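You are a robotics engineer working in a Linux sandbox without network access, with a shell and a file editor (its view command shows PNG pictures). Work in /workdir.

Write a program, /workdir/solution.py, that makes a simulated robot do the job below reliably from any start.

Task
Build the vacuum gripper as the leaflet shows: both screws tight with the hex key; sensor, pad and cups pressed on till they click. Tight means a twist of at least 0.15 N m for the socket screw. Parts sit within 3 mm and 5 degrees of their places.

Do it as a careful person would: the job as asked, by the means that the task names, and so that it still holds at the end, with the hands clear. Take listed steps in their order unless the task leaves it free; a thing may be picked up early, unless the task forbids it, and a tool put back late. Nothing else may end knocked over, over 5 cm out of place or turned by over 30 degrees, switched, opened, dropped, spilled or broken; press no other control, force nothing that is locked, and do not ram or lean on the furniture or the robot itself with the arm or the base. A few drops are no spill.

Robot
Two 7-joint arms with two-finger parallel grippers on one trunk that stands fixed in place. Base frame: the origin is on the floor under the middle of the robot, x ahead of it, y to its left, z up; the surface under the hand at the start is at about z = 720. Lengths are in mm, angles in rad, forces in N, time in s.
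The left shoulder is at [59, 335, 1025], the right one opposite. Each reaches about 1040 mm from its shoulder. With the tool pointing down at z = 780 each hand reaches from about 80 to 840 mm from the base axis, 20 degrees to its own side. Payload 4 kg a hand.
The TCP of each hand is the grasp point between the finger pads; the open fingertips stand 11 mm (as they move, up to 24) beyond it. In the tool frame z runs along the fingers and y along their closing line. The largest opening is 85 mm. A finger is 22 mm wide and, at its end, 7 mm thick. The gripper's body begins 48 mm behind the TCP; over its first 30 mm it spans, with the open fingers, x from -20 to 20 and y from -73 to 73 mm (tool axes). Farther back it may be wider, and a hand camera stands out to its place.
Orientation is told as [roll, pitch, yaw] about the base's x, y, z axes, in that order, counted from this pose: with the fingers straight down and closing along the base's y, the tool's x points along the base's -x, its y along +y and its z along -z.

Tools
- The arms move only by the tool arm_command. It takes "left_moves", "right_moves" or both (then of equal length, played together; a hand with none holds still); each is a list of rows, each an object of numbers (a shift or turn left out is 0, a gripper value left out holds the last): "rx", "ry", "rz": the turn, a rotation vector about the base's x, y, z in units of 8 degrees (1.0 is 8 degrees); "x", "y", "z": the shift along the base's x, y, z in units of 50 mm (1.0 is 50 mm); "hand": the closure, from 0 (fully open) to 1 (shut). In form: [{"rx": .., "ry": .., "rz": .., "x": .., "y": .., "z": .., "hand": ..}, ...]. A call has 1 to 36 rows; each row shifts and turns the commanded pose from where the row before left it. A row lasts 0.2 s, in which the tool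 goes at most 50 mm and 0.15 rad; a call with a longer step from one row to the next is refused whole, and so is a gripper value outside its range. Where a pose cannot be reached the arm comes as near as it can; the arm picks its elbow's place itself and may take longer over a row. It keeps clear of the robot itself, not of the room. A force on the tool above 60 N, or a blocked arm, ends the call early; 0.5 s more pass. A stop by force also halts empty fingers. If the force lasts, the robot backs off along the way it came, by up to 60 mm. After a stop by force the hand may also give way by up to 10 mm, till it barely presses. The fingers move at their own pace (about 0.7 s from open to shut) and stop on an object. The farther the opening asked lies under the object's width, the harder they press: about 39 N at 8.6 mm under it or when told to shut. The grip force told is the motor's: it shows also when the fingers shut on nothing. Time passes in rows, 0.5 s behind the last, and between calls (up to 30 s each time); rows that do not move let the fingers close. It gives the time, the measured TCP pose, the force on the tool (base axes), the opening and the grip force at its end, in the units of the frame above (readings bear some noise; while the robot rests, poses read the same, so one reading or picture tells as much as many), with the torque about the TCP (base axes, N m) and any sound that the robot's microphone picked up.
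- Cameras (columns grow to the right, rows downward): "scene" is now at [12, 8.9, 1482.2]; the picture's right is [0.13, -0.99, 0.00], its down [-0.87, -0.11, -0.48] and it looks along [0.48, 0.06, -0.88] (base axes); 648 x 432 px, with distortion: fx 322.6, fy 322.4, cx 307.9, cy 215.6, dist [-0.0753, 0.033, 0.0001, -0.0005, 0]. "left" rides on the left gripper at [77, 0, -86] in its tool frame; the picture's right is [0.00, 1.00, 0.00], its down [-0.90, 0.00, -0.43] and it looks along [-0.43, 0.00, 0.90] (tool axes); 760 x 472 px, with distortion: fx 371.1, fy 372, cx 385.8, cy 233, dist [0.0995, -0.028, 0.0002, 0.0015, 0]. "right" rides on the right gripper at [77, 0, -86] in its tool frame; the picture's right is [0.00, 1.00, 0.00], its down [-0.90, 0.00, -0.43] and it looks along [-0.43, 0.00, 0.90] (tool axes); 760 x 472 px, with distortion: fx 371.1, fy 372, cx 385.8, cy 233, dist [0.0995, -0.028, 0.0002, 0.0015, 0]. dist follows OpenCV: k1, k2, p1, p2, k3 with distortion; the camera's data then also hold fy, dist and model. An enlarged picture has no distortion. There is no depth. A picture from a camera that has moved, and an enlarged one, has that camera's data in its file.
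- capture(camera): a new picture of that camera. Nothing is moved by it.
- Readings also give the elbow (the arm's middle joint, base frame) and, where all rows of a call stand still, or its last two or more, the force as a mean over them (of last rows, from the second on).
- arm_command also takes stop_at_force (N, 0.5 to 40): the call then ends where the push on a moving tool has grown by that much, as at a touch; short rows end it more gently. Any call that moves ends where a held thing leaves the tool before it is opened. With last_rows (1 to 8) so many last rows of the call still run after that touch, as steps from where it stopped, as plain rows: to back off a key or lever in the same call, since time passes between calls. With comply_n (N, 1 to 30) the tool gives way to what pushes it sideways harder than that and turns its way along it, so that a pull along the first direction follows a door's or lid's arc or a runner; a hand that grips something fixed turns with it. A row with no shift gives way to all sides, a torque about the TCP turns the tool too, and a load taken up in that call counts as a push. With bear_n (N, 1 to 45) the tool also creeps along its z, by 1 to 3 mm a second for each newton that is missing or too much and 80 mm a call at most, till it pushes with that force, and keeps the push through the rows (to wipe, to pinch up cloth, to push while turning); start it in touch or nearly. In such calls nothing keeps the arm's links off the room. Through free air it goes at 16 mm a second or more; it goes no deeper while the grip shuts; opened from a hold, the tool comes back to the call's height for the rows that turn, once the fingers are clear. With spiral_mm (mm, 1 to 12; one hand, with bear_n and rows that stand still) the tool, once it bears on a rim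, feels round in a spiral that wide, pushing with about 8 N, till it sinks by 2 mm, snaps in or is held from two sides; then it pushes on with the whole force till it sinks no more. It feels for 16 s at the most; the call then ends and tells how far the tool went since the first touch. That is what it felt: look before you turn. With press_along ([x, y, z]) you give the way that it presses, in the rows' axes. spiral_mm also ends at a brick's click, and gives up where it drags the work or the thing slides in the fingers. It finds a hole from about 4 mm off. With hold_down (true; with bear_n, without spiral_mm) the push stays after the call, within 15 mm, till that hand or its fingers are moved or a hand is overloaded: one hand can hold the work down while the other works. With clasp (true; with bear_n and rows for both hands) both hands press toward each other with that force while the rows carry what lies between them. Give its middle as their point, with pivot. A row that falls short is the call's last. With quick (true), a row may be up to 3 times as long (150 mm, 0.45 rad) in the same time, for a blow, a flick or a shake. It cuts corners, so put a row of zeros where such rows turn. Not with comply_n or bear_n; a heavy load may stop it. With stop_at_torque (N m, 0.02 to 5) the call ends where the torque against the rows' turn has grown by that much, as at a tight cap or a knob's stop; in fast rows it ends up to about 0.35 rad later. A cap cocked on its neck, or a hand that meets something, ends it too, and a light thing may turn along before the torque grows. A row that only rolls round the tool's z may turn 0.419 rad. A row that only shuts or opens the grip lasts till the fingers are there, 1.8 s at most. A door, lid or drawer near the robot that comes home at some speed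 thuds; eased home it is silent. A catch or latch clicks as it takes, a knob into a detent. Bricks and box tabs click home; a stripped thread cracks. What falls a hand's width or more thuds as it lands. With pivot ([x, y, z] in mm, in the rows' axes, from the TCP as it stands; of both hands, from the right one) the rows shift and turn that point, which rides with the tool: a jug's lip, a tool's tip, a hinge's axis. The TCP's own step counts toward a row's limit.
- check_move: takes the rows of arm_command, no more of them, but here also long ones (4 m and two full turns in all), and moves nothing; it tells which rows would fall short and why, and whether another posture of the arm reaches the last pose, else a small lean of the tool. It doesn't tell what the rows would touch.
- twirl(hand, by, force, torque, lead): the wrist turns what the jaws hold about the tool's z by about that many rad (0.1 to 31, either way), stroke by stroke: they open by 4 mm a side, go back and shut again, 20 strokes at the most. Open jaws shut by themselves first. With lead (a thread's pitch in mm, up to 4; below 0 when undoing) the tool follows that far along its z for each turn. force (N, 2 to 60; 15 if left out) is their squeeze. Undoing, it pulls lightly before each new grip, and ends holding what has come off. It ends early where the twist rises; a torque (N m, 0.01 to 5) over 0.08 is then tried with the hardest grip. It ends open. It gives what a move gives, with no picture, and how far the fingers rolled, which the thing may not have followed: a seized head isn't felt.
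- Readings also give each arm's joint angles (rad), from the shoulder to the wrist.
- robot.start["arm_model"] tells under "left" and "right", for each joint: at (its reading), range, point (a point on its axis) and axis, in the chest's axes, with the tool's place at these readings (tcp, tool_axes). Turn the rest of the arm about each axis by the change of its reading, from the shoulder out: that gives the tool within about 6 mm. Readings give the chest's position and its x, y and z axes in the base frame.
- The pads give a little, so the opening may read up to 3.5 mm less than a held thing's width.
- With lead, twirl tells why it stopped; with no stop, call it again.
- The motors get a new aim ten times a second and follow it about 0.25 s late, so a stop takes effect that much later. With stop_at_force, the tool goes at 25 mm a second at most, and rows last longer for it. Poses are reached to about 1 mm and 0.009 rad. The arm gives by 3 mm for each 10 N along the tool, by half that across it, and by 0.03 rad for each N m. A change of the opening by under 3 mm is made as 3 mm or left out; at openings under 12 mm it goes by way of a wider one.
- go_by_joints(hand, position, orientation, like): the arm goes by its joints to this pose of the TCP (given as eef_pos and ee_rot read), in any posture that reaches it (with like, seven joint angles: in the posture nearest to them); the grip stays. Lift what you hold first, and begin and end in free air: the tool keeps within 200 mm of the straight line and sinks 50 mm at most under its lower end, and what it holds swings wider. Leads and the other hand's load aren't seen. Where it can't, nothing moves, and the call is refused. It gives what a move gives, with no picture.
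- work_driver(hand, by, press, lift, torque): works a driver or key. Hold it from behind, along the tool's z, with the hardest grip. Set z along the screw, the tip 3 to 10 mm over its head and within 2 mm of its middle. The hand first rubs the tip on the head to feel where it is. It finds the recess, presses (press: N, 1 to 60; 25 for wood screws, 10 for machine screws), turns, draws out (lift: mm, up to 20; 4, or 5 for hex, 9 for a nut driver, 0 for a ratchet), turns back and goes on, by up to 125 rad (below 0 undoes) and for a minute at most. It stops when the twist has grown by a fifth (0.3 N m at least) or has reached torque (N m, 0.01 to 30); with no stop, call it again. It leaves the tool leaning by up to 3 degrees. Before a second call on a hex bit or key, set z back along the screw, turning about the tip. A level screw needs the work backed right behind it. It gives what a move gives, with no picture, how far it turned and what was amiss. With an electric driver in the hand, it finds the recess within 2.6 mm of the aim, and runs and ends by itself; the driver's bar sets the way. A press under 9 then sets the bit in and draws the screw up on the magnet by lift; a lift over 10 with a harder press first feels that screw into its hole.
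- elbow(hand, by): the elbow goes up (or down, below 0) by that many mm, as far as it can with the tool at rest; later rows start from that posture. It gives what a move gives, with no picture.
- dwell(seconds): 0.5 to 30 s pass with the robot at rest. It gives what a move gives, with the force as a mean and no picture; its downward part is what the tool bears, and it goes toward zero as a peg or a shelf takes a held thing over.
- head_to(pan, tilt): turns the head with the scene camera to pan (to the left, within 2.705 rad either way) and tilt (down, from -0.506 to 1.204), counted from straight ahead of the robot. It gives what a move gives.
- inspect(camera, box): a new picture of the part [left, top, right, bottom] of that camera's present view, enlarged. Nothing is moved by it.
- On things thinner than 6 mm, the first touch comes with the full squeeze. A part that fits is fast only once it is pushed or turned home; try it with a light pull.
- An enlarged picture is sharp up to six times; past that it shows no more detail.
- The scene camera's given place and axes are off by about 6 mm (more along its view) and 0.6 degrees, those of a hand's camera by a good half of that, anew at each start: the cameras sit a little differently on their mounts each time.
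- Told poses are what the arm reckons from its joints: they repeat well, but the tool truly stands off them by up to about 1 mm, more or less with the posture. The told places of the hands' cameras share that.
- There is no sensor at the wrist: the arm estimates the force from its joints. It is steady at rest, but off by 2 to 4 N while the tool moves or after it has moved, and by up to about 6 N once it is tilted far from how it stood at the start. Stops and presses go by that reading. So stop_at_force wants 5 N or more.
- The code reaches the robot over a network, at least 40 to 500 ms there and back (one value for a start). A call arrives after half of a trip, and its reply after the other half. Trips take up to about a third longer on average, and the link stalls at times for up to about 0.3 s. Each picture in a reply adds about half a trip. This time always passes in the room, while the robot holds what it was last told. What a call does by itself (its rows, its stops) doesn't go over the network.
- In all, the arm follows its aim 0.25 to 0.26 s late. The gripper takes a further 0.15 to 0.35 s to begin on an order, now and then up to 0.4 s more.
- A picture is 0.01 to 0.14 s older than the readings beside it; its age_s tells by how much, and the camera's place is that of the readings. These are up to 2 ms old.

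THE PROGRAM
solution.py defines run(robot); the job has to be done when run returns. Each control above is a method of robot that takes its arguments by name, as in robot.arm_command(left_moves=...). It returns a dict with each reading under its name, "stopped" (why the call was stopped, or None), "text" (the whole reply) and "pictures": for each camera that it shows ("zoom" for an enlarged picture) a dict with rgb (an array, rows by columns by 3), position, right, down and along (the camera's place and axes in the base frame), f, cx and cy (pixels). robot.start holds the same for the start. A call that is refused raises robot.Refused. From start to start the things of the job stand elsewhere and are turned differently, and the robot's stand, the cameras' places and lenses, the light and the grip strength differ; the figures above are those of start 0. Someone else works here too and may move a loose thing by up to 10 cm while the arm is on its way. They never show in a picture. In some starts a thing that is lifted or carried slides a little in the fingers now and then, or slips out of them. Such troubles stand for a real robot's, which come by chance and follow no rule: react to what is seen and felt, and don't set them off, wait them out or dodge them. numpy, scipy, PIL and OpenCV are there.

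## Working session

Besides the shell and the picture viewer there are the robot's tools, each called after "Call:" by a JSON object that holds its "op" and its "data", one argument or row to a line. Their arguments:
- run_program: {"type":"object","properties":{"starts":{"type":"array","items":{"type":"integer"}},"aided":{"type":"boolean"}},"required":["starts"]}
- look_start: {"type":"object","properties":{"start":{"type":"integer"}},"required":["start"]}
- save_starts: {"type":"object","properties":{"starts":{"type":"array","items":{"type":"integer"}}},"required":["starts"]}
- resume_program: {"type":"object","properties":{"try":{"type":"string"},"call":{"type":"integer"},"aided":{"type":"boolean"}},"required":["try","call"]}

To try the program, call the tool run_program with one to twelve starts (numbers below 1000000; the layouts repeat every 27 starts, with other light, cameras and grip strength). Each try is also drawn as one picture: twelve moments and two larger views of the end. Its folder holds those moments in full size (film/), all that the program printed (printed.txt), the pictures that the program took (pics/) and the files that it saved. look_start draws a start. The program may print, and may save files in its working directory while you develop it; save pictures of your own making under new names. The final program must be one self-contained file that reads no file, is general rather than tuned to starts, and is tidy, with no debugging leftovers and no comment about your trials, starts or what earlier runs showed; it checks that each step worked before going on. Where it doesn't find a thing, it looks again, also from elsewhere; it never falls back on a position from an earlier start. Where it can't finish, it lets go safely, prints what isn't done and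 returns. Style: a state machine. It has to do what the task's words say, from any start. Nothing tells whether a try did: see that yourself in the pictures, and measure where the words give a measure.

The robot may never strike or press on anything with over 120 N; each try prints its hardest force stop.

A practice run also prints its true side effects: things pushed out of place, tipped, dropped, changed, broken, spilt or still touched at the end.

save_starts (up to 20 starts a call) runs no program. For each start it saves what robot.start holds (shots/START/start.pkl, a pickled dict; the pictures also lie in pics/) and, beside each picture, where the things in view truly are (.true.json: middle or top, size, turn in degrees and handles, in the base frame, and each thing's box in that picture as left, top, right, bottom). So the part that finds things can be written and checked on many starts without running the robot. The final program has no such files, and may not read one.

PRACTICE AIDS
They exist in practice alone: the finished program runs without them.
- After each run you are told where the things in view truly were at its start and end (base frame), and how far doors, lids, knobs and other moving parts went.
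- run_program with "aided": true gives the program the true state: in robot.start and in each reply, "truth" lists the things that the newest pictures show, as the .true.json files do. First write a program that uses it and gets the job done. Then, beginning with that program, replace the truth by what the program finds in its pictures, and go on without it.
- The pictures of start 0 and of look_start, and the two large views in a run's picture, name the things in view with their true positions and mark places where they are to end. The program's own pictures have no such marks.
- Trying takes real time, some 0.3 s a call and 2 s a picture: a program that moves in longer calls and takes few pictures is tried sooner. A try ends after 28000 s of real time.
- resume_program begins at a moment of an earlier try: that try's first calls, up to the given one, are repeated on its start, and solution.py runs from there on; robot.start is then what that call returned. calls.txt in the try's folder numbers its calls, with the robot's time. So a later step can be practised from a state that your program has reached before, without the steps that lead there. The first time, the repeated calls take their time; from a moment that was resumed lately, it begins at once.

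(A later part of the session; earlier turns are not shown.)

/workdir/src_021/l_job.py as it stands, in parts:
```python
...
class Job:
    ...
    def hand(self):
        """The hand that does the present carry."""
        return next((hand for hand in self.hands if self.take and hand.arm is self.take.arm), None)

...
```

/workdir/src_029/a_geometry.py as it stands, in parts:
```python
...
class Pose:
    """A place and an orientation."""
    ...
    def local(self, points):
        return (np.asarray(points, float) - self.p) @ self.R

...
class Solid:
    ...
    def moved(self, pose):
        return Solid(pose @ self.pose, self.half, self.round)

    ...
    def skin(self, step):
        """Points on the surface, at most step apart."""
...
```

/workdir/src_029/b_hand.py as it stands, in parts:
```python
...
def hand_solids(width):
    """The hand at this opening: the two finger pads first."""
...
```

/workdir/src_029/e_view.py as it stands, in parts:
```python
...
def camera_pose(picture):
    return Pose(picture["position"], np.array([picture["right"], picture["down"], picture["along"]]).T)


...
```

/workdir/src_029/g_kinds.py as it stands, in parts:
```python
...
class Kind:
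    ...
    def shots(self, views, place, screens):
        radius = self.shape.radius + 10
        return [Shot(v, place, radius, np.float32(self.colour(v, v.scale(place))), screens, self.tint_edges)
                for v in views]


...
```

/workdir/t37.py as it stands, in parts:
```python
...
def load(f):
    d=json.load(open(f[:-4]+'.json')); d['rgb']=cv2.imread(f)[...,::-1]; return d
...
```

```bash
cd /workdir && cat t56.py; echo ------; cat t57.py; echo -----; cat t54.py; echo ----; cat sub.py; echo ----; cat prog.py; echo; cat rv.py
```

```text
import re, glob, numpy as np, prog as P, dev
from rv import *
names='padA padB linkA1 linkA2 linkA3 linkB1 linkB2 linkB3 camera bar body bracket wrist'.split()
for k in (1,8,11,15,16,18):
    run=f'029_start{k}'; L=open(f'runs/{run}/log.txt').read().split('\n')
    for i,l in enumerate(L):
        if 'PRINT pick: something is in the way' in l:
            f=next(x for x in L[i::-1] if ' feel ' in x); n=int(f.split()[0])
            m=re.search(r'<(\S+) (\S+) (\S+) t(\S+)@(\S+) y(\S+)> -> (\S+) at\[([^\]]*)\].* op(\S+)',f)
            job=job_at(run,n); b=job.bench
            pic=[x for x in sorted(glob.glob(f'runs/{run}/p[0-9]*.pkl')) if int(x[-8:-4])<n][-1]; R=pickle.load(open(pic,'rb'))['tool'][0][1]
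            tool=P.Pose(np.array(m[8].split(),float),R); op=round(float(m[9]))
            near=min(b.things,key=lambda t:np.linalg.norm(t.middle-tool(P.UP*20)))
            groups={'leaflet':b.sheet(0),'floor':b.floors(),'fixed':b.fixed(P.STAND.solids+P.FITTINGS+[P.RACK,P.SOCKET])}
            groups.update({f'{t.kind.name}{j}':t.solids for j,t in enumerate(b.things) if t is not near})
            gaps=sorted((round(P.Obstacles(g).gap(tool(s.skin(3)),40),1),gn,sn) for gn,g in groups.items() for s,sn in zip(P.hand_solids(op),names))
            print(k,n,near.kind.name,'short',m[7],f't{m[4]}@{m[5]} y{m[6]}',gaps[:3])
job=job_at('029_start22',470); t=min(job.bench.of_kind(P.KINDS['spring']),key=lambda t:np.linalg.norm(t.middle-(561,-12,735))); t.pose=P.Pose((568.4,-16.5,735),P.turn(P.UP*np.radians(152))@P.turn([0,np.pi/2,0])); print(t.middle)
for d in P.DARINGS: print(d,dev.fmt(list(P.plan(job.bench,job.arms,t,[],daring=d))))
print(dev.fmt(P.plan_push(job.bench,job.arms,t)))
------
import re, glob, numpy as np, prog as P, dev, os
from rv import *
for run in sorted(glob.glob('runs/028_start*')+glob.glob('runs/029_start*')):
    run=os.path.basename(run); L=open(f'runs/{run}/log.txt').read().split('\n')
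    for i,l in enumerate(L):
        if 'PRINT pick: something is in the way' in l:
            f=next(x for x in L[i::-1] if ' feel ' in x); n=int(f.split()[0])
            m=re.search(r'<(\S+) (\S+) (\S+) t(\S+)@(\S+) y(\S+)> -> (\S+) at\[([^\]]*)\].* op(\S+)',f)
            job=job_at(run,n); b=job.bench
            pic=[x for x in sorted(glob.glob(f'runs/{run}/p[0-9]*.pkl')) if int(x[-8:-4])<n][-1]; R=pickle.load(open(pic,'rb'))['tool'][0][1]
            tool=P.Pose(np.array(m[8].split(),float),R); op=round(float(m[9]))
            near=min(b.things,key=lambda t:np.linalg.norm(t.middle-tool(P.UP*20)))
            pts=np.vstack([s.skin(2) for t in b.things if t is not near for s in t.solids]+[s.skin(2) for s in b.fixed(P.STAND.solids+[P.RACK])]); q=tool.local(pts); q=q[np.linalg.norm(q,axis=1)<220]
            if not len(q): continue
            H=P.hand_body(op); q=q[(abs(q-[30,0,-100])<[100,90,130]).all(1)]
            if not len(q): continue
            g=np.array([H.gap(x[None],40) for x in q[::3]]); o=np.argsort(g)
            best=[q[::3][o[0]]]
            for j in o[:600]:
                if g[j]<g[o[0]]+6 and all(np.linalg.norm(q[::3][j]-x)>14 for x in best): best.append(q[::3][j])
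            print(run[2:3],run[9:],n,near.kind.name,'short',m[7],'op',op,'gap %.1f'%g.min(),*[x.round() for x in best[:3]])
-----
import sys, time, numpy as np, prog as P, dev, pickle
from rv import *
LF={r[0]:r for r in pickle.load(open('v/leaf.pkl','rb'))}
def case(k,ns,name,place,at=None):
    run=f'028_start{k}'; job=job_at(run,at or ns[0]); b=job.bench; kind=P.KINDS[name]
    b.leaflet=P.Pose(LF[k][-2],P.turn(P.UP*(LF[k][-1]-b.stand.yaw))@P.turn([0,np.pi/6,0]))
    for h in job.hands: h.arm.tried=[]
    if ns:
        pose,value=P.recognise(kind,[view(run,n,kind.shrink,job) for n in ns],np.array(place,float),b)
        t=P.Thing(kind,pose); b.things.append(t); print(k,name,dev.fmt(pose),round(value,2),'sheet gap',round(P.Obstacles(b.sheet(0)).gap(pose(kind.shape.skin),30),1))
    else: t=[t for t in b.of_kind(kind) if not t.seat][-1]; print(k,name,dev.fmt(t.pose))
    job.seat=seat=next(s for s in P.SEATS if s not in job.done)
    return job,t,seat
if __name__=='__main__':
  for c in ((3,(2254,2257),'collar',(759.9,67.5,731.7)),(6,(1849,1852),'cup',(779,-76.4,736.1)),(21,(2287,2290),'cup',(757.7,-112.8,743.1)),(5,(1827,1830),'spring',(739.6,181,733.5)),(19,(),'gasket',0,955),(17,(),'collar',0,1590)):
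    job,t,seat=case(*c)
    for d in P.DARINGS:
        t0=time.time(); r=P.plan(job.bench,job.arms,t,seat.goals(job.right.plate),daring=d); print('   ',d,dev.fmt(list(r)),f'{time.time()-t0:.0f}s')
        if np.isfinite(r[0]): break
    else: print('    push',dev.fmt(P.plan_push(job.bench,job.arms,t)))
----
def sub(f,a,b):
    f='/workdir/src/'+f if '/' not in f else f
    s=open(f).read(); assert s.count(a)==1,(f,a,s.count(a)); open(f,'w').write(s.replace(a,b))
def cut(f,a,b,new):
    """replace from marker a up to (not including) marker b"""
    f='/workdir/src/'+f if '/' not in f else f
    s=open(f).read(); assert s.count(a)==1,(f,a,s.count(a)); i=s.index(a); j=s.index(b,i+1) if b else len(s)
    open(f,'w').write(s[:i]+new+s[j:])
----
import os
os.environ['OMP_NUM_THREADS']='1'; os.environ['OPENBLAS_NUM_THREADS']='1'
import glob as _g
for _f in sorted(_g.glob('/workdir/src/*.py')): exec(compile(open(_f).read(),_f,'exec'))

"""Reload pictures of a run as views."""
import glob,pickle,os,re,json,numpy as np,cv2,prog as P,dev
def job_at(run,n):
    f=[f for f in sorted(glob.glob(f'runs/{run}/ck*.pkl')) if int(f[-8:-4])<=n][-1]
    return dev.upgrade(dev.restore(f)[2])
def view(run,n,shrink=1,job=None):
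    job=job or job_at(run,n); p=pickle.load(open(f'runs/{run}/p{n:04d}.pkl','rb'))
    f=sorted(glob.glob(f'runs/{run}/pics/*zoom.png'),key=lambda f:int(os.path.basename(f).split('_')[0]))[sorted(glob.glob(f'runs/{run}/p[0-9]*.pkl')).index(f'runs/{run}/p{n:04d}.pkl')]
    p['rgb']=cv2.imread(f)[...,::-1]
    h=job.left if p['camera']=='left' else job.right; tp,tR,op=p['tool'][0]; tool=P.Pose(tp,tR)
    v=P.View(p,h.camera.error,[s.moved(tool) for s in P.hand_solids(round(op))[:8]],shrink,h.camera.table); v.n=n; v.tool=tool; v.opening=op
    return v
```

```bash
cd /workdir && cat src/i_plan.py
```

```text
# ---------------------------------------------------------------------------------------------
# Planning grips. A thing gets to its seat in one carry or, if it has to be turned over or to
# change hands, in several, between which it rests on the table.
# ---------------------------------------------------------------------------------------------

STANDOFF = 45.0
DARINGS = (0.0, 0.4, 1.0)
CARRY_COST = 3.0


def pitched(pitches, spins=(0.0,)):
    """Tool orientations that close across a thing's z."""
    return [turn(UP * spin) @ turn([0, pitch, 0]) @ DOWNWARD for spin in spins for pitch in pitches]


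class Hold:
    """A pair of faces to hold a thing by, width apart, from z0 to z1 and reach to each side of its axis.

    tools are the tool orientations for it. squeeze is how far the jaws are told to close past the width,
    give is how far they may really get, least is the least length of the faces that the pads must cover.
    All of this is told in frame, a pose in the thing's own frame.
    """

    def __init__(self, width, z0, z1, tools, squeeze=9.0, reach=0.0, least=3.5, give=4.6, cost=0.0, frame=Pose()):
        self.width, self.z0, self.z1, self.tools, self.frame = width, z0, z1, tools, frame
        self.squeeze, self.reach, self.least, self.give, self.cost = squeeze, reach, least, give, cost

    def grips(self, shape):
        """Each way to lay the finger pads on the faces, as (tool pose in the thing's frame, cost, hold)."""
        tip, middle = fingertip(self.width), UP * (self.z0 + self.z1) / 2
        levels = np.linspace(self.z0, self.z1, 21)[:, None] * UP
        shifts = (0,) if shape is PLATE else (0, -4.5, 4.5, -8, 8)
        for R in self.tools:
            face = levels + np.linspace(-self.reach, self.reach, 9)[:, None, None] * np.cross(R[:, 1], UP)
            for bite, shift in itertools.product((0.5, 2, 3.5, 6, 10), shifts):
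                tool = Pose(middle + R @ (shift, 0, bite - tip), R)
                x, _, z = tool.local(face).transpose(2, 0, 1)
                covered = ((abs(x) < 10) & (z < tip - 0.7)).any(0).mean() * (self.z1 - self.z0)
                tool = self.frame @ tool
                if covered >= self.least and hand_body(int(self.width) + 3).gap(tool.local(shape.skin)) > 0.3:
                    short = max(1 - covered / min(self.z1 - self.z0, 12), 0)
                    yield tool, self.cost + 5 * short ** 2 + (shift / 12) ** 2 + (max(5 - bite, 0) / 6) ** 2, self


def end_to_end(shape, radius, **more):
    """The hold by the two end faces of a round thing."""
    return Hold(shape.height, -radius, radius, pitched([0.0], (0, np.pi)), reach=radius, cost=2,
                frame=Pose(shape.middle, turn([np.pi / 2, 0, 0])), **more)


def by_edges(pitches):
    """The holds of the gasket by two opposite edges."""
    return [Hold(76, 0, 4, pitched(pitches, (0, np.pi)), 3.5, 31, 1.5),
            Hold(62, 0, 4, pitched(pitches, (np.pi / 2, -np.pi / 2)), 3.5, 38, 1.5)]


ALL_ROUND = pitched(np.radians(np.arange(-171, 181, 9)))
NEAR_UPRIGHT = np.radians([-24, -16, -8, 0, 8, 16, 24])
ACROSS_KEY = pitched(np.radians(np.arange(-135, 136, 9)), (np.pi / 2, -np.pi / 2))
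KEY_FROM_BEHIND = Hold(16, 86, 106, pitched([0.0], (0, np.pi)), 16, 35)

HOLDS = {
    "gasket": by_edges(NEAR_UPRIGHT),
    "plate": [Hold(18, 8, 18, pitched(NEAR_UPRIGHT, np.arange(24) * np.pi / 12))],
    "key": [KEY_FROM_BEHIND, Hold(70, 86, 106, ACROSS_KEY, 9, 6, cost=3),
            Hold(6.4, 44, 76, ACROSS_KEY, 6.4, least=10, cost=4)],
    "screw": [Hold(13, 22, 30, ALL_ROUND)],
    "sensor": [Hold(16, 12, 34, ALL_ROUND, least=5)],
    "pad": [Hold(52, 18, 27, ALL_ROUND), Hold(22, 0, 11, ALL_ROUND)],
    "spring": [Hold(14, 0, 16, ALL_ROUND, least=6)],
    "collar": [Hold(18, 0, 10, ALL_ROUND)],
    "cup": [Hold(20, 10, 18.7, ALL_ROUND, 8.5, give=7)]}

HOLDS_IN_NEED = {
    "gasket": by_edges(np.radians([-56, -48, -40, -32, 32, 40, 48, 56])),
    "screw": [end_to_end(SCREW, 4), Hold(8, 3, 20, ALL_ROUND, 8, least=6, cost=2)],
    "sensor": [end_to_end(SENSOR, 5), Hold(12, 1, 11, ALL_ROUND, least=5, cost=2)],
    "spring": [end_to_end(SPRING, 7, give=7)],
    "collar": [end_to_end(COLLAR, 9)],
    "cup": [end_to_end(CUP, 7, squeeze=8.5, give=7)]}

RESTING_TILTS = {"screw": (1.42, 1.75), "sensor": (1.57,), "pad": (0, 0.87, 1.35), "spring": (0, 1.57),
                 "collar": (0, 1.57), "cup": (0, 1.4, 1.75), "plate": (0,), "gasket": (0,), "key": (1.57,)}


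class Grips:
    """Grips as arrays: tool poses in the thing's frame (p, R), their costs and their holds."""

    def __init__(self, grips):
        tools, costs, self.holds = zip(*grips)
        self.p, self.R = np.array([t.p for t in tools]), np.array([t.R for t in tools])
        self.cost = np.array(costs)
        self.attitudes, first, self.attitude = np.unique(self.R, return_index=True, return_inverse=True, axis=0)
        self.attitude, self.attitude_p = self.attitude.ravel(), self.p[first]
        self.hull = np.array([Pose(p, R)(hand_hull(int(hold.width))) for p, R, hold in zip(self.p, self.R, self.holds)])


@lru_cache(None)
def hand_hull(width):
    """The corners of the hand that come lowest, however it leans."""
    solids = hand_solids(width)
    return np.vstack([solids[i].corners() for i in (0, 1, 4, 7, 8, 10)])


@lru_cache(None)
def grips_of(name, in_need):
    holds = HOLDS[name] + HOLDS_IN_NEED.get(name, []) * in_need
    return Grips([grip for hold in holds for grip in hold.grips(KINDS[name].shape)])


def steps(way, step):
    """Points along a way that is given as shifts from its start, with the length gone at each."""
    corners = np.array([np.zeros(3), *way])
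    lengths = np.r_[0, np.cumsum(np.linalg.norm(np.diff(corners, axis=0), axis=1))]
    gone = np.arange(step, lengths[-1] + step, step)
    return zip(np.stack([np.interp(gone, lengths, c) for c in corners.T], 1), gone)


def ways_out(points, obstacles):
    """Ways to lift a thing's points clear, as lists of shifts: straight up if that is free, else sideways first."""
    start = min(obstacles.gap(points), 0.5)

    def free(way):
        return all(obstacles.gap(points + shift, 3) > min(start - 0.8 + 0.12 * gone, 1.8)
                   for shift, gone in steps(way, 2.5))

    if free([UP * STANDOFF]):
        return [[UP * STANDOFF]]
    for far in (5, 12, 22, 36):
        ways = [[UP * lift, UP * lift + far * side, UP * STANDOFF + far * side]
                for lift in (4, 8, 1.5) for side in RING[::3]]
        ways = [way for way in ways if free(way)]
        if ways:
            return ways[:6]
    return []


class Stop:
    """A pose at which one arm may take a thing up or let it go, with the cost of each grip there.

    The costs begin as lower bounds; resolve makes that of one grip true by testing for collisions.
    """

    def __init__(self, arm, kind, grips, pose, ways, room, extra=0.0):
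        self.arm, self.grips, self.ways, self.room = arm, grips, ways, room
        level = turn(UP * np.arctan2(pose.axis[1], pose.axis[0])) @ turn([0, pose.tilt, 0])
        spins = level @ turn(np.arange(24)[:, None] * UP * np.pi / 12)
        self.poses = [Pose(pose.p, R) for R in spins] if kind.round else [pose]
        frames = np.array([pose.R for pose in self.poses])
        R = frames[None] @ grips.attitudes[:, None]
        p = pose.p + np.einsum("sij,gj->gsi", frames, grips.attitude_p)
        lean = angle(R[..., 2], -UP)
        strain = ((arm.strain(p, R) + arm.strain(p + 40 * UP, R)) / 2
                  + lean ** 2 + (np.maximum(lean - 0.85, 0) / 0.17) ** 2)
        lowest = pose.p[2] + (grips.hull @ frames[:, 2].T).min(1)
        self.costs = np.where(lowest > TABLE + room.floor_gap, strain[grips.attitude] + extra, np.inf)
        self.least = self.costs.min(1)
        self.way_of = {}

    def tool(self, grip, spin):
        return self.poses[spin] @ Pose(self.grips.p[grip], self.grips.R[grip])

    def resolve(self, grip):
        """Tells by how much the grip's cost has risen."""
        before = self.least[grip]
        while True:
            spin = self.costs[grip].argmin()
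            if (grip, spin) in self.way_of or np.isinf(self.costs[grip, spin]):
                self.least[grip] = self.costs[grip, spin]
                return self.least[grip] - before if np.isfinite(before) else 0.0
            width = self.grips.holds[grip].width
            cost, self.way_of[grip, spin] = self.room.cost(self.tool(grip, spin), width, self.ways)
            self.costs[grip, spin] += cost

    def visit(self, grip):
        spin = self.costs[grip].argmin()
        hold = self.grips.holds[grip]
        return Visit(self.arm, self.poses[spin], self.tool(grip, spin), hold, hold.width + self.room.play,
                     self.way_of[grip, spin])


Visit = namedtuple("Visit", "arm pose tool hold opening way")


class Room:
    """The room that one arm has for handling one thing; daring lets it go closer to what is in the way."""

    def __init__(self, bench, arm, *but, daring=0.0):
        self.floors = Obstacles(bench.floors())
        self.hurdles = Obstacles(bench.hurdles(*but, margin=9 * (1 - daring) ** 2) + [arm.parked_other()])
        self.floor_gap, self.least_gap, self.play = 1.2 - 0.8 * daring, 1.0 - 1.8 * daring, 9.0 - 5 * daring
        self.arm = arm

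    def cost(self, tool, width, ways):
        """The cost of the hand's coming and going at this tool pose, and the way for it with the thing."""
        shut = clearance(self.hurdles, tool, width, 3)
        if (shut < self.least_gap
                or min(clearance(self.floors, tool, w, 3) for w in (width, width + self.play)) < self.floor_gap):
            return np.inf, None
        gap = shut + 4
        for back in (0, 10, 25, STANDOFF):
            gap = min(gap, clearance(self.hurdles, tool + -back * tool.axis, width + self.play, 7))
            if gap < self.least_gap:
                return np.inf, None
        for way in ways:
            if all(clearance(self.hurdles, tool + shift, width, 3) >= self.least_gap for shift, _ in steps(way, 15)):
                return ((7 - gap) / 3.5) ** 2 + self.arm.reluctance(tool), way
        return np.inf, None


def cheapest(starts, rests, ends):
    """The cheapest chain of at most three carries from a start to an end, or one that is nearly as cheap.

    starts and ends are lists of stops; each rest is a list with one stop for each arm.
    Gives the chain's cost and its first carry, as the visits to take the thing and to leave it.
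    """
    stops = [stop for rest in rests for stop in rest]
    grips, found = starts[0].grips, (np.inf, None, None)
    for rounds in itertools.count():
        if rounds == 60:
            for stop, grip in itertools.product(starts, range(len(grips.cost))):
                stop.resolve(grip)
        leaving, chains = starts, [[(0.0, [])] * len(starts)]
        best = (np.inf, None)
        for _ in range(3 if rests else 1):
            arrivals = carries(leaving, chains[-1], ends + stops, grips)
            best = min([best, *arrivals[:len(ends)]], key=lambda a: a[0])
            either = iter(arrivals[len(ends):])
            at_rests = [min([next(either) for _ in rest], key=lambda a: a[0]) for rest in rests]
            leaving = stops
            chains.append([chain for chain, rest in zip(at_rests, rests) for _ in rest])
        cost, chain = best
        if cost + min(0.1 + 0.02 * rounds, 1.0) >= found[0]:
            return found
        cost += sum(stop.resolve(grip) for stop, grip in {(stop, grip) for *pair, grip in chain for stop in pair})
        if cost < found[0]:
            first, second, grip = chain[0]
            found = cost, first.visit(grip), second.visit(grip)


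def carries(sources, chains, targets, grips):
    """For each target, the cheapest of the chains to the sources with one more carry added, as (cost, chain)."""
    found = {}
    for arm in {stop.arm for stop in targets}:
        own = [i for i, stop in enumerate(sources) if stop.arm is arm]
        if own:
            costs = np.array([sources[i].least + chains[i][0] for i in own])
            found[arm] = costs.min(0) + grips.cost + CARRY_COST, np.array(own)[costs.argmin(0)]
    arrivals = []
    for target in targets:
        costs, source = found.get(target.arm, (np.inf, None))
        costs = costs + target.least
        grip = costs.argmin()
        if np.isinf(costs[grip]):
            arrivals.append((np.inf, None))
        else:
            arrivals.append((costs[grip], chains[source[grip]][1] + [(sources[source[grip]], target, grip)]))
    return arrivals


def resting_poses(bench, thing):
    """Poses in which the thing may be laid on free spots of the table."""
    shape, poses = thing.kind.shape, []
    for place in (bench.bare_spot(thing, side, shape.radius + 70) for side in (-1, 1)):
        for tilt in RESTING_TILTS[thing.kind.name]:
            for R in yaws(np.pi / 6, first=turn([tilt, 0, 0])) if tilt or not thing.kind.round else UPRIGHT:
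                pose = Pose(place - R @ shape.middle, R)
                poses.append(pose + UP * (TABLE + 0.2 - pose(shape.skin)[:, 2].min()))
    return poses


def plan(bench, arms, thing, goals, ignored=(), daring=0.0):
    """The cost of bringing the thing to one of the goals, and the first carry for it.

    goals are pairs of a pose and an extra cost; with none, the thing is only to be laid aside.
    """
    kind, grips = thing.kind, grips_of(thing.kind.name, daring > 0)
    rooms = {arm: Room(bench, arm, thing, *ignored, daring=daring) for arm in arms}
    ways = ways_out(bench.bare_skin(kind.shape, thing.pose), bench.obstacles(thing, *ignored))
    if daring and not ways:
        ways = [[UP * STANDOFF]]

    def stops(pose, ways, extra=0.0):
        return [Stop(arm, kind, grips, pose, ways, rooms[arm], extra) for arm in arms]

    starts = stops(thing.pose, ways)
    ends = [stop for pose, extra in goals for stop in stops(pose, [[UP * STANDOFF]], extra)]
    direct = cheapest(starts, [], ends) if ends else (np.inf,)
    if direct[0] < 2 * CARRY_COST + 1.5:
        return direct
    rests = [stops(pose, [[UP * STANDOFF]], 0.3 * pose.tilt * (not goals)) for pose in resting_poses(bench, thing)]
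    return cheapest(starts, rests, ends) if ends else cheapest(starts, [], sum(rests, []))


def plan_push(bench, arms, thing):
    """How shut fingertips can best push the thing into the open: an arm, its first pose and the shift, or None."""
    obstacles = bench.obstacles(thing)
    hurdles = Obstacles(bench.hurdles(thing) + bench.fixed(BASES) * bool(bench.floor_under(thing.middle) == TABLE))
    skin, column = thing.pose(thing.kind.shape.skin), thing.middle + np.arange(0, 70, 7)[:, None] * UP
    least = min(obstacles.gap(skin + UP), 0.5) - 0.8
    options = []
    for way in RING[::3]:
        shifts = list(itertools.takewhile(lambda shift: obstacles.gap(skin + UP + shift) > least,
                                          np.arange(4, 61, 4)[:, None] * way))
        gains = [(hurdles.gap(column + shift, 30) - hurdles.gap(column, 30)) / 2 + shift @ way / 20 for shift in shifts]
        for tool in pushing_poses(skin, way) if len(shifts) > 2 else ():
            for arm in arms:
                cost = arm.strain(tool.p, tool.R) + arm.reluctance(tool)
                options.append((cost - max(gains), cost, arm, tool, shifts, gains))
    best = (1.5, None)
    for bound, cost, arm, tool, shifts, gains in sorted(options, key=lambda option: option[0]):
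        if bound > best[0] - 0.5:
            break
        if all(clearance(obstacles, tool + -back * tool.axis, 0, 3) > 1.2 for back in (0, 10, 25, STANDOFF)):
            free = list(itertools.takewhile(lambda shift: clearance(obstacles, tool + shift, 0, 3) > 1.2, shifts))
            for shift, gain in zip(free[2:], gains[2:]):
                best = min(best, (cost - gain, (arm, tool, shift)), key=lambda b: b[0])
    return best[1]


def pushing_poses(skin, way):
    """Tool poses that have the shut fingertips just behind these points, for a push along the way."""
    low, high = skin[:, 2].min(), skin[:, 2].max()
    leans = [np.zeros(3)] + [lean * side for lean in (0.3, 0.6, 0.9) for side in RING[::4]]
    for lean, yaw, z in itertools.product(leans, np.arange(8) * np.pi / 4, (low + 2.5, max(low + 4, high - 4))):
        R = tool_turn(lean, yaw)
        tips = hand_skin(0)[0] @ R.T
        tips = tips[tips[:, 2] < tips[:, 2].min() + high - z]
        met = skin[skin[:, 2] > min(z, high) - 3]
        p = met.mean(0) - tips.mean(0)
        behind = (met @ way).min() - 3 - ((p + tips) @ way).max()
        yield Pose(p + way * behind + UP * (z - p[2] - tips[:, 2].min()), R)


def best_visit(bench, arm, thing, grips, goals, daring=0.0):
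    """The best visit of this arm to one of the goals with one of these grips, or None."""
    room = Room(bench, arm, thing, daring=daring)
    stops = [Stop(arm, thing.kind, Grips(grips), pose, [[UP * STANDOFF]], room, extra) for pose, extra in goals]
    while True:
        stop = min(stops, key=lambda stop: stop.least.min())
        grip = stop.least.argmin()
        if np.isinf(stop.least[grip]):
            return None
        if stop.resolve(grip) == 0:
            return stop.visit(grip)
```

```bash
cd /workdir && timeout 500 python3 t57.py 2>&1 | tail -40; python3 - <<'E'
import pickle
s=pickle.load(open('/workdir/runs/006_start0/shots.pkl','rb'))
for i,e in enumerate(s):
    if e.get('tag')=='hand': print(i,list(e.keys()), e.get('camera'), e.get('hand'))
E
```

```text
8 10 1398 spring short 8.30 op 23 gap 2.0 [-12.  20.  25.] [ 17. -25.  -4.] [-13.  25.  11.]
8 21 1342 spring short 44.83 op 18 gap 16.1 [-53.  -5. -86.]
8 9 2411 spring short 6.76 op 18 gap 2.2 [13. 16. 24.] [ 11. -19.  14.] [14. 10.  9.]
9 1 1683 collar short 17.32 op 22 gap 11.9 [-49.  -6. -74.]
9 11 720 key short 7.45 op 80 gap 16.2 [-4. 50. 29.] [-22.  74. -17.]
9 15 1118 collar short 24.96 op 25 gap 6.7 [-44.  21. -76.]
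9 15 1465 cup short 7.04 op 26 gap 14.7 [-52.   8. -82.]
9 16 1108 collar short 10.61 op 22 gap 0.0 [-10.  63. -66.] [-21.  65. -56.]
9 18 1285 cup short 7.52 op 27 gap 4.9 [-42.  22. -80.]
9 18 1298 cup short 7.63 op 27 gap 6.5 [-44.  22. -79.]
9 18 1311 cup short 4.74 op 29 gap 7.2 [-44.  20. -79.]
9 18 1324 cup short 8.04 op 27 gap 5.2 [-42.  20. -80.]
9 18 1351 cup short 9.76 op 28 gap 7.8 [-45.  20. -83.] [-50.  24. -69.]
9 8 1167 spring short 10.30 op 23 gap 6.2 [ 25. -11. -16.] [ 30.  -7. -53.] [ 30.  -7. -36.]
9 8 1736 cup short 6.86 op 26 gap 9.3 [-46.   4. -80.]
9 8 1749 cup short 7.31 op 26 gap 9.9 [-47.   4. -79.]
9 8 1762 cup short 7.91 op 26 gap 9.5 [-47.   4. -79.]
13 ['position', 'right', 'down', 'along', 'f', 'cx', 'cy', 'fy', 'dist', 'model', 'age_s', 'rgb', 'hand', 'tag', 'st'] None right
15 ['position', 'right', 'down', 'along', 'f', 'cx', 'cy', 'fy', 'dist', 'model', 'age_s', 'rgb', 'hand', 'tag', 'st'] None right
17 ['position', 'right', 'down', 'along', 'f', 'cx', 'cy', 'fy', 'dist', 'model', 'age_s', 'rgb', 'hand', 'tag', 'st'] None right
19 ['position', 'right', 'down', 'along', 'f', 'cx', 'cy', 'fy', 'dist', 'model', 'age_s', 'rgb', 'hand', 'tag', 'st'] None right
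21 ['position', 'right', 'down', 'along', 'f', 'cx', 'cy', 'fy', 'dist', 'model', 'age_s', 'rgb', 'hand', 'tag', 'st'] None right
22 ['position', 'right', 'down', 'along', 'f', 'cx', 'cy', 'fy', 'dist', 'model', 'age_s', 'rgb', 'hand', 'tag', 'st'] None right
23 ['position', 'right', 'down', 'along', 'f', 'cx', 'cy', 'fy', 'dist', 'model', 'age_s', 'rgb', 'hand', 'tag', 'st'] None right
24 ['position', 'right', 'down', 'along', 'f', 'cx', 'cy', 'fy', 'dist', 'model', 'age_s', 'rgb', 'hand', 'tag', 'st'] None right
```

```bash
cd /workdir && cat src/a_geometry.py src/e_view.py
```

```text
"""Assembles the vacuum gripper on its stand, in the order of the leaflet.

Lengths are in mm and angles in rad. The program is a state machine (class Job) on top of
  - models of the parts, the fixtures and the hand, made of boxes and cylinders,
  - vision, which fits these models to pictures from the hand cameras,
  - a planner, which chooses collision-free grips and turns parts over by regripping,
  - the arms' moves, with force stops wherever something may be touched.
"""
import contextlib
import itertools
from collections import namedtuple
from functools import lru_cache

import cv2
import numpy as np
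from scipy.spatial.transform import Rotation

TABLE = 720.0
UP = np.array([0.0, 0.0, 1.0])
DOWNWARD = np.diag([-1.0, 1.0, -1.0])


# ---------------------------------------------------------------------------------------------
# Geometry
# ---------------------------------------------------------------------------------------------

def turn(vector):
    """Rotation matrix (or matrices) of a rotation vector."""
    vector = np.asarray(vector, float)
    return Rotation.from_rotvec(vector.reshape(-1, 3)).as_matrix().reshape(*vector.shape, 3)


def unit(v):
    v = np.asarray(v, float)
    return v / np.maximum(np.linalg.norm(v, axis=-1, keepdims=True), 1e-9)


def angle(a, b):
    return np.arccos(np.clip((unit(a) * unit(b)).sum(-1), -1, 1))


def wrap(a):
    return (a + np.pi) % (2 * np.pi) - np.pi


def swing(a, b):
    """Rotation vector of the shortest turn that takes direction a to direction b."""
    axis = np.cross(a, b) + [1e-9, 0, 0]
    return unit(axis) * angle(a, b)[..., None]


def heading(a):
    return np.array([np.cos(a), np.sin(a), 0.0])


class Pose:
    """A place and an orientation."""

    def __init__(self, p=(0, 0, 0), R=np.eye(3)):
        self.p, self.R = np.array(p, float), R

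    def __call__(self, points):
        return np.asarray(points, float) @ self.R.T + self.p

    def __matmul__(self, other):
        return Pose(self(other.p), self.R @ other.R)

    def __add__(self, shift):
        return Pose(self.p + shift, self.R)

    def local(self, points):
        return (np.asarray(points, float) - self.p) @ self.R

    def inverse(self):
        return Pose(-self.p @ self.R, self.R.T)

    def distance(self, other):
        """How far the poses are apart, with a turn counted at a lever of 100 mm."""
        return np.linalg.norm(self.p - other.p) + 100 * Rotation.from_matrix(self.R @ other.R.T).magnitude()

    @property
    def axis(self):
        return self.R[:, 2]

    @property
    def yaw(self):
        return np.arctan2(self.R[1, 0], self.R[0, 0])

    @property
    def tilt(self):
        return float(angle(self.axis, UP))


class Solid:
    """A box or, if round, a cylinder about its own z."""

    def __init__(self, pose, half, round_=False):
        self.pose, self.half, self.round = pose, np.array(half, float), round_

    def moved(self, pose):
        return Solid(pose @ self.pose, self.half, self.round)

    def corners(self, grow=0.0):
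        ring = RING[::3] if self.round else np.array([[1, 1, 0], [1, -1, 0], [-1, -1, 0], [-1, 1, 0]])
        return self.pose(np.vstack([ring + UP, ring - UP]) * (self.half + grow))

    def skin(self, step):
        """Points on the surface, at most step apart."""
        ticks = [np.linspace(-1, 1, int(np.ceil(2 * h / step)) + 1) for h in self.half]
        grid = np.stack(np.meshgrid(*ticks), -1).reshape(-1, 3)
        grid = grid[abs(grid).max(1) > 0.999]
        if self.round:
            grid[:, :2] = unit(grid[:, :2]) * abs(grid[:, :2]).max(1, keepdims=True)
        return self.pose(grid * self.half)


RING = np.array([heading(a) for a in np.arange(48) * np.pi / 24])


def box(x, y, z0, z1, hx, hy, yaw=0.0):
    return Solid(Pose((x, y, (z0 + z1) / 2), turn(UP * yaw)), (hx, hy, (z1 - z0) / 2))


def post(x, y, z0, z1, r):
    return Solid(Pose((x, y, (z0 + z1) / 2)), (r, r, (z1 - z0) / 2), True)


class Obstacles:
    """A set of solids, arranged for distance queries."""

    def __init__(self, solids):
        self.p = np.array([s.pose.p for s in solids])
        self.R = np.array([s.pose.R for s in solids])
        self.half = np.array([s.half for s in solids])
        self.round = np.array([s.round for s in solids])
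        reach = (abs(self.R) @ self.half[..., None])[..., 0]
        self.low, self.high = self.p - reach, self.p + reach
        sides = np.array([(x, y, z) for x in (-1, 1) for y in (-1, 1) for z in (-1, 1)], float)
        half = self.half * np.where(self.round[:, None], [0.71, 0.71, 1], 1)
        self.corners = ((sides * half[:, None]) @ self.R.transpose(0, 2, 1) + self.p[:, None]).reshape(-1, 3)

    def gap(self, points, most=12.0):
        """Least distance of the points from the solids (below 0 inside), up to most."""
        low, high = points.min(0, initial=np.inf), points.max(0, initial=-np.inf)
        near = ((high > self.low - most) & (low < self.high + most)).all(1)
        if not near.any():
            return most
        local = (points[None] - self.p[near, None]) @ self.R[near]
        d = abs(local) - self.half[near, None]
        rounds = self.round[near]
        d[rounds, :, 0] = np.hypot(local[rounds, :, 0], local[rounds, :, 1]) - self.half[near][rounds, :1]
        d[rounds, :, 1] = -1e3
        outside = np.maximum(d, 0)
        return min(most, float((np.sqrt((outside * outside).sum(2)) + np.minimum(d.max(2), 0)).min()))

    def hide(self, points, eye):
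        """Which of the points the solids hide from the eye."""
        o = (points[None] - self.p[:, None]) @ self.R
        d = (eye - self.p[:, None]) @ self.R - o + 1e-9
        half = np.maximum(self.half[:, None] - 0.3, 0.01)
        t0, t1 = (-half - o) / d, (half - o) / d
        first, last = np.minimum(t0, t1).max(2), np.maximum(t0, t1).min(2)
        a, b = (d[..., :2] ** 2).sum(2), (o[..., :2] * d[..., :2]).sum(2)
        root = np.sqrt(np.maximum(b * b - a * ((o[..., :2] ** 2).sum(2) - half[..., 0] ** 2), 0))
        first = np.where(self.round[:, None], np.maximum(first, (-b - root) / a), first)
        last = np.where(self.round[:, None], np.minimum(last, (-b + root) / a), last)
        return ((last > np.maximum(first, 0)) & (first < 1)).any(0)


# ---------------------------------------------------------------------------------------------
# Pictures
# ---------------------------------------------------------------------------------------------

def camera_pose(picture):
    return Pose(picture["position"], np.array([picture["right"], picture["down"], picture["along"]]).T)


def misplacement(error):
    """The pose that a vector of three shifts and three turns (at a lever of 200 mm) stands for."""
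    return Pose(error[:3], turn(error[3:] / 200))


class View:
    """A picture without distortion, with its camera and the hand's solids.

    table is the table's colour as this camera shows it; all colours are judged against it.
    """

    def __init__(self, picture, error=np.zeros(6), hand=(), shrink=1, table=np.full(3, 100.0)):
        rgb = cv2.resize(np.float32(picture["rgb"]), None, fx=1 / shrink, fy=1 / shrink, interpolation=cv2.INTER_AREA)
        self.f = picture["f"] / shrink
        self.centre = (np.array([picture["cx"], picture["cy"]]) + 0.5) / shrink - 0.5
        self.size = np.array(rgb.shape[1::-1])
        self.told = camera_pose(picture)
        self.pose = self.told @ misplacement(error)
        self.hand = list(hand)
        soft, table = cv2.GaussianBlur(rgb, (0, 0), 0.8), np.float32(table)
        self.colours = soft[::4, ::4].copy()
        self.tone = np.sqrt(soft * 100 / table[1] + 4)
        red, self.light, blue = cv2.split(np.log(soft + 6) - np.log(table + 6))
        self.redness, self.blueness = red - self.light, blue - self.light

    def project(self, points):
        c = self.pose.local(points)
        return c[..., :2] / np.maximum(c[..., 2:], 1) * self.f + self.centre

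    def rays(self, pixels):
        flat = (np.asarray(pixels, float) - self.centre) / self.f
        return unit(np.concatenate([flat, np.ones_like(flat[..., :1])], -1) @ self.pose.R.T)

    def on_level(self, pixels, z):
        rays = self.rays(pixels)
        return self.pose.p + rays * (z - self.pose.p[2]) / rays[..., 2:]

    def scale(self, point):
        """Pixels per mm at this point."""
        return self.f / self.pose.local(point)[2]

    def inside(self, pixels, border=3):
        return ((pixels > border) & (pixels < self.size - 1 - border)).all(-1)

    def cover(self, solids, grow=0.0):
        """The mask of the pixels on which these solids lie."""
        mask = np.zeros(self.light.shape, np.uint8)
        for solid in solids:
            corners = solid.corners(grow)
            if self.pose.local(corners)[:, 2].min() < 20:
                corners = Solid(solid.pose, solid.half + grow, solid.round).skin(15)
                corners = corners[self.pose.local(corners)[:, 2] > 20]
            if len(corners):
                cv2.fillConvexPoly(mask, cv2.convexHull(np.int32(self.project(corners) * 4)), 1, shift=2)
        return mask > 0


def sample(image, pixels):
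    """The image's values at a two-dimensional array of pixel places."""
    return cv2.remap(image, np.float32(pixels), None, cv2.INTER_LINEAR, borderMode=cv2.BORDER_REPLICATE)


class Camera:
    """The camera of one hand; error is how it sits off its told place, table is the table's colour in it."""

    def __init__(self, arm):
        picture = arm.robot.start["pictures"][arm.name]
        self.arm = arm
        self.mount = arm.pose.inverse() @ camera_pose(picture)
        self.f, self.centre = picture["f"], np.array([picture["cx"], picture["cy"]])
        self.size = np.array(picture["rgb"].shape[1::-1])
        self.error, self.table = np.zeros(6), np.full(3, 100.0)

    def shoot(self, point, field, shrink=1):
        """An enlarged picture that is centred on the point and about field mm high there."""
        self.arm.rest()
        tool = self.arm.pose
        c = (tool @ self.mount @ misplacement(self.error)).local(point)
        flat = c[:2] / c[2]
        middle = self.centre + self.f * flat * (1 + 0.1 * flat @ flat)
        half = self.size / 2 * np.clip(self.f * field / c[2] / self.size[1], 1 / 6, 1)
        middle = np.clip(middle, half, self.size - half)
        reply = self.arm.robot.inspect(camera=self.arm.name, box=[int(x) for x in (*middle - half, *middle + half)])
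        hand = [s.moved(tool) for s in hand_solids(round(self.arm.opening))[:8]]
        return View(reply["pictures"]["zoom"], self.error, hand, shrink, self.table)

    def vantages(self, point, sights, distance):
        """For each line of sight, the best tool pose to look at the point from, and its cost."""
        lean, twist = (a.ravel() for a in np.meshgrid(np.arange(-0.1, 0.65, 0.1), np.arange(-1.8, 1.81, 0.3)))
        R = self.arm.leaning(point, lean, twist)
        turned = Rotation.from_matrix(R @ self.arm.pose.R.T).magnitude()
        found = []
        for sight in sights:
            p = point - distance * sight - R @ self.mount.p
            c = sight @ (R @ self.mount.R)
            right, down = c[:, 0] / c[:, 2], c[:, 1] / c[:, 2]
            cost = (self.arm.strain(p, R) + (right / 0.4) ** 4 + ((down + 0.18) / 0.2) ** 4 + 0.5 * turned
                    + np.linalg.norm(p - self.arm.pose.p, axis=1) / 500)
            best = cost.argmin()
            found.append((cost[best], Pose(p[best], R[best])))
        return found


def sight_lines(slant, count=12):
    """Lines of sight that slant from straight down toward all sides."""
    return [np.sin(slant) * heading(a) - np.cos(slant) * UP for a in np.arange(count) * 2 * np.pi / count]
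```

```bash
cd /workdir && cat > t58.py <<'E'
import pickle, numpy as np, cv2, prog as P
s=pickle.load(open('runs/006_start0/shots.pkl','rb'))
print(s[13]['st'].keys() if isinstance(s[13]['st'],dict) else s[13]['st'])
for i in (13,15,17,19,21,22,23,24):
    e=s[i]; print(i,np.round(e['position']),np.round(e['along'],2),e['rgb'].shape,{k:np.round(v,2) for k,v in e['st'].items() if 'eef' in k or 'rot' in k or 'opening' in k})
E
python3 t58.py; sed -n 1,60p src/d_arm.py
```

```text
dict_keys(['stopped', 'time_s', 'left_eef_pos', 'left_ee_rot', 'left_wrist_force', 'left_wrist_torque', 'left_opening', 'left_grip_force', 'left_joint angles', 'left_elbow', 'right_eef_pos', 'right_ee_rot', 'right_wrist_force', 'right_wrist_torque', 'right_opening', 'right_grip_force', 'right_joint angles', 'right_elbow', 'chest position', 'chest axes', 'head pan, tilt', "left joints allow a turn about the tool's z of", 'left_mean force', 'right_mean force', "right joints allow a turn about the tool's z of"])
13 [ 481. -207. 1035.] [-0.01  0.9  -0.43] (472, 760, 3) {'left_eef_pos': array([480.3,  99.9, 990.6]), 'left_ee_rot': array([0., 0., 0.]), 'left_opening': np.float64(85.0), 'right_eef_pos': array([ 480.4, -120.7,  959.1]), 'right_ee_rot': array([-1.16,  1.57, -2.72]), 'right_opening': np.float64(85.0)}
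15 [ 481. -207. 1035.] [-0.01  0.9  -0.43] (472, 760, 3) {'left_eef_pos': array([480.3,  99.9, 990.5]), 'left_ee_rot': array([0., 0., 0.]), 'left_opening': np.float64(42.9), 'right_eef_pos': array([ 480.4, -120.6,  959.1]), 'right_ee_rot': array([-1.13,  1.57, -2.69]), 'right_opening': np.float64(85.0)}
17 [ 481. -207. 1035.] [-0.01  0.9  -0.43] (472, 760, 3) {'left_eef_pos': array([480.3,  99.9, 990.5]), 'left_ee_rot': array([0., 0., 0.]), 'left_opening': np.float64(16.8), 'right_eef_pos': array([ 480.4, -120.5,  959.1]), 'right_ee_rot': array([-1.12,  1.57, -2.68]), 'right_opening': np.float64(85.0)}
19 [ 481. -207. 1035.] [-0.01  0.9  -0.43] (472, 760, 3) {'left_eef_pos': array([480.3,  99.9, 990.5]), 'left_ee_rot': array([0., 0., 0.]), 'left_opening': np.float64(0.0), 'right_eef_pos': array([ 480.4, -120.5,  959.1]), 'right_ee_rot': array([-1.12,  1.57, -2.69]), 'right_opening': np.float64(85.0)}
21 [ 481. -207. 1035.] [-0.01  0.9  -0.43] (472, 760, 3) {'left_eef_pos': array([480.8, 100.1, 990.1]), 'left_ee_rot': array([ 0.  , -0.  ,  1.57]), 'left_opening': np.float64(85.0), 'right_eef_pos': array([ 480.4, -120.5,  959.1]), 'right_ee_rot': array([-1.14,  1.57, -2.7 ]), 'right_opening': np.float64(85.0)}
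22 [ 481. -207. 1035.] [-0.01  0.9  -0.43] (472, 760, 3) {'left_eef_pos': array([480.8, 100.1, 990.1]), 'left_ee_rot': array([ 0.  , -0.  ,  1.57]), 'left_opening': np.float64(42.5), 'right_eef_pos': array([ 480.4, -120.5,  959.1]), 'right_ee_rot': array([-1.12,  1.57, -2.69]), 'right_opening': np.float64(85.0)}
23 [ 481. -207. 1035.] [-0.01  0.9  -0.43] (472, 760, 3) {'left_eef_pos': array([480.8, 100.1, 990.1]), 'left_ee_rot': array([ 0.  , -0.  ,  1.57]), 'left_opening': np.float64(17.6), 'right_eef_pos': array([ 480.4, -120.5,  959.1]), 'right_ee_rot': array([-1.12,  1.57, -2.69]), 'right_opening': np.float64(85.0)}
24 [ 481. -207. 1035.] [-0.01  0.9  -0.43] (472, 760, 3) {'left_eef_pos': array([480.8, 100.1, 990.1]), 'left_ee_rot': array([ 0.  , -0.  ,  1.57]), 'left_opening': np.float64(0.0), 'right_eef_pos': array([ 480.4, -120.5,  959.1]), 'right_ee_rot': array([-1.12,  1.57, -2.68]), 'right_opening': np.float64(85.0)}
# ---------------------------------------------------------------------------------------------
# The arms
# ---------------------------------------------------------------------------------------------

UPPER_ARM, FOREARM, WRIST_TO_TCP = 420.8, 314.3, 309.5


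class Trouble(Exception):
    """A step did not work and is worth another try."""


class Slipped(Trouble):
    """The held thing seems to have left the fingers."""


def tool_turn(lean, yaw):
    """The tool's orientation: turned by yaw about the vertical, then leaned by a rotation vector."""
    return turn(lean) @ turn(np.multiply.outer(yaw, UP)) @ DOWNWARD


def lean_and_yaw(R):
    """The inverse of tool_turn."""
    lean = swing(-UP, R[..., 2])
    upright = turn(-lean) @ R @ DOWNWARD
    return lean, np.arctan2(upright[..., 1, 0], upright[..., 0, 0])


class Arm:
    """One arm with its gripper. Its natural yaw has the hand camera on the side far from the shoulder.

    sounds is what has been heard during its moves; tried lists the tool poses at which the present step has been tried.
    """

    def __init__(self, robot, name):
        self.robot, self.name = robot, name
        self.side = 1 if name == "left" else -1
        self.shoulder = np.array([59.0, 335.0 * self.side, 1025.0])
        self.reply = robot.start
        self.sounds, self.tried, self.at_rest = "", [], True

    def read(self, what):
        return self.reply[f"{self.name}_{what}"]

    @property
    def pose(self):
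        return Pose(self.read("eef_pos"), Rotation.from_euler("xyz", self.read("ee_rot")).as_matrix() @ DOWNWARD)

    @property
    def opening(self):
        return self.read("opening")

    @property
    def force(self):
        return np.array(self.read("wrist_force"))

    @property
    def parking(self):
        p = np.array([470.0, 340.0 * self.side, 1100.0])
        return Pose(p, self.leaning(p))
```

```bash
cd /workdir && cat > t58.py <<'E'
import pickle, numpy as np, cv2, prog as P
from scipy.spatial.transform import Rotation
s=pickle.load(open('runs/006_start0/shots.pkl','rb'))
ims=[]
for i in (17,23):
    e=s[i]; st=e['st']
    tool=P.Pose(st['left_eef_pos'],Rotation.from_euler('xyz',st['left_ee_rot']).as_matrix()@P.DOWNWARD)
    cam=P.camera_pose(e); K=np.array([[e['f'],0,e['cx']],[0,e['fy'],e['cy']],[0,0,1.]])
    S=2
    im=cv2.resize(np.ascontiguousarray(e['rgb'][...,::-1]),None,fx=S,fy=S,interpolation=cv2.INTER_CUBIC)
    im=np.clip(255*(im/255.)**0.6,0,255).astype(np.uint8)
    def pr(pts):
        c=cam.local(pts); px,_=cv2.projectPoints(c,np.zeros(3),np.zeros(3),K,np.array(e['dist'],float)); return (px[:,0]+0.5)*S-0.5
    for j,so in enumerate(P.hand_solids(round(st['left_opening']))):
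        pts=so.moved(tool).skin(8); pts=pts[cam.local(pts)[:,2]>30]; c=cam.local(pts); pts=pts[np.hypot(c[:,0],c[:,1])/c[:,2]<1.2]
        if len(pts)>3: cv2.polylines(im,[cv2.convexHull(np.int32(pr(pts)))],True,(0,255,0) if j<8 else (0,0,255),1)
    print(i,tool.local(cam.p).round())
    ims.append(im[:560,360:1180])
cv2.imwrite('v/hand.png',np.hstack(ims))
E
python3 t58.py
```

```text
17 [  -1. -307.  -45.]
23 [307.  -0. -46.]
```

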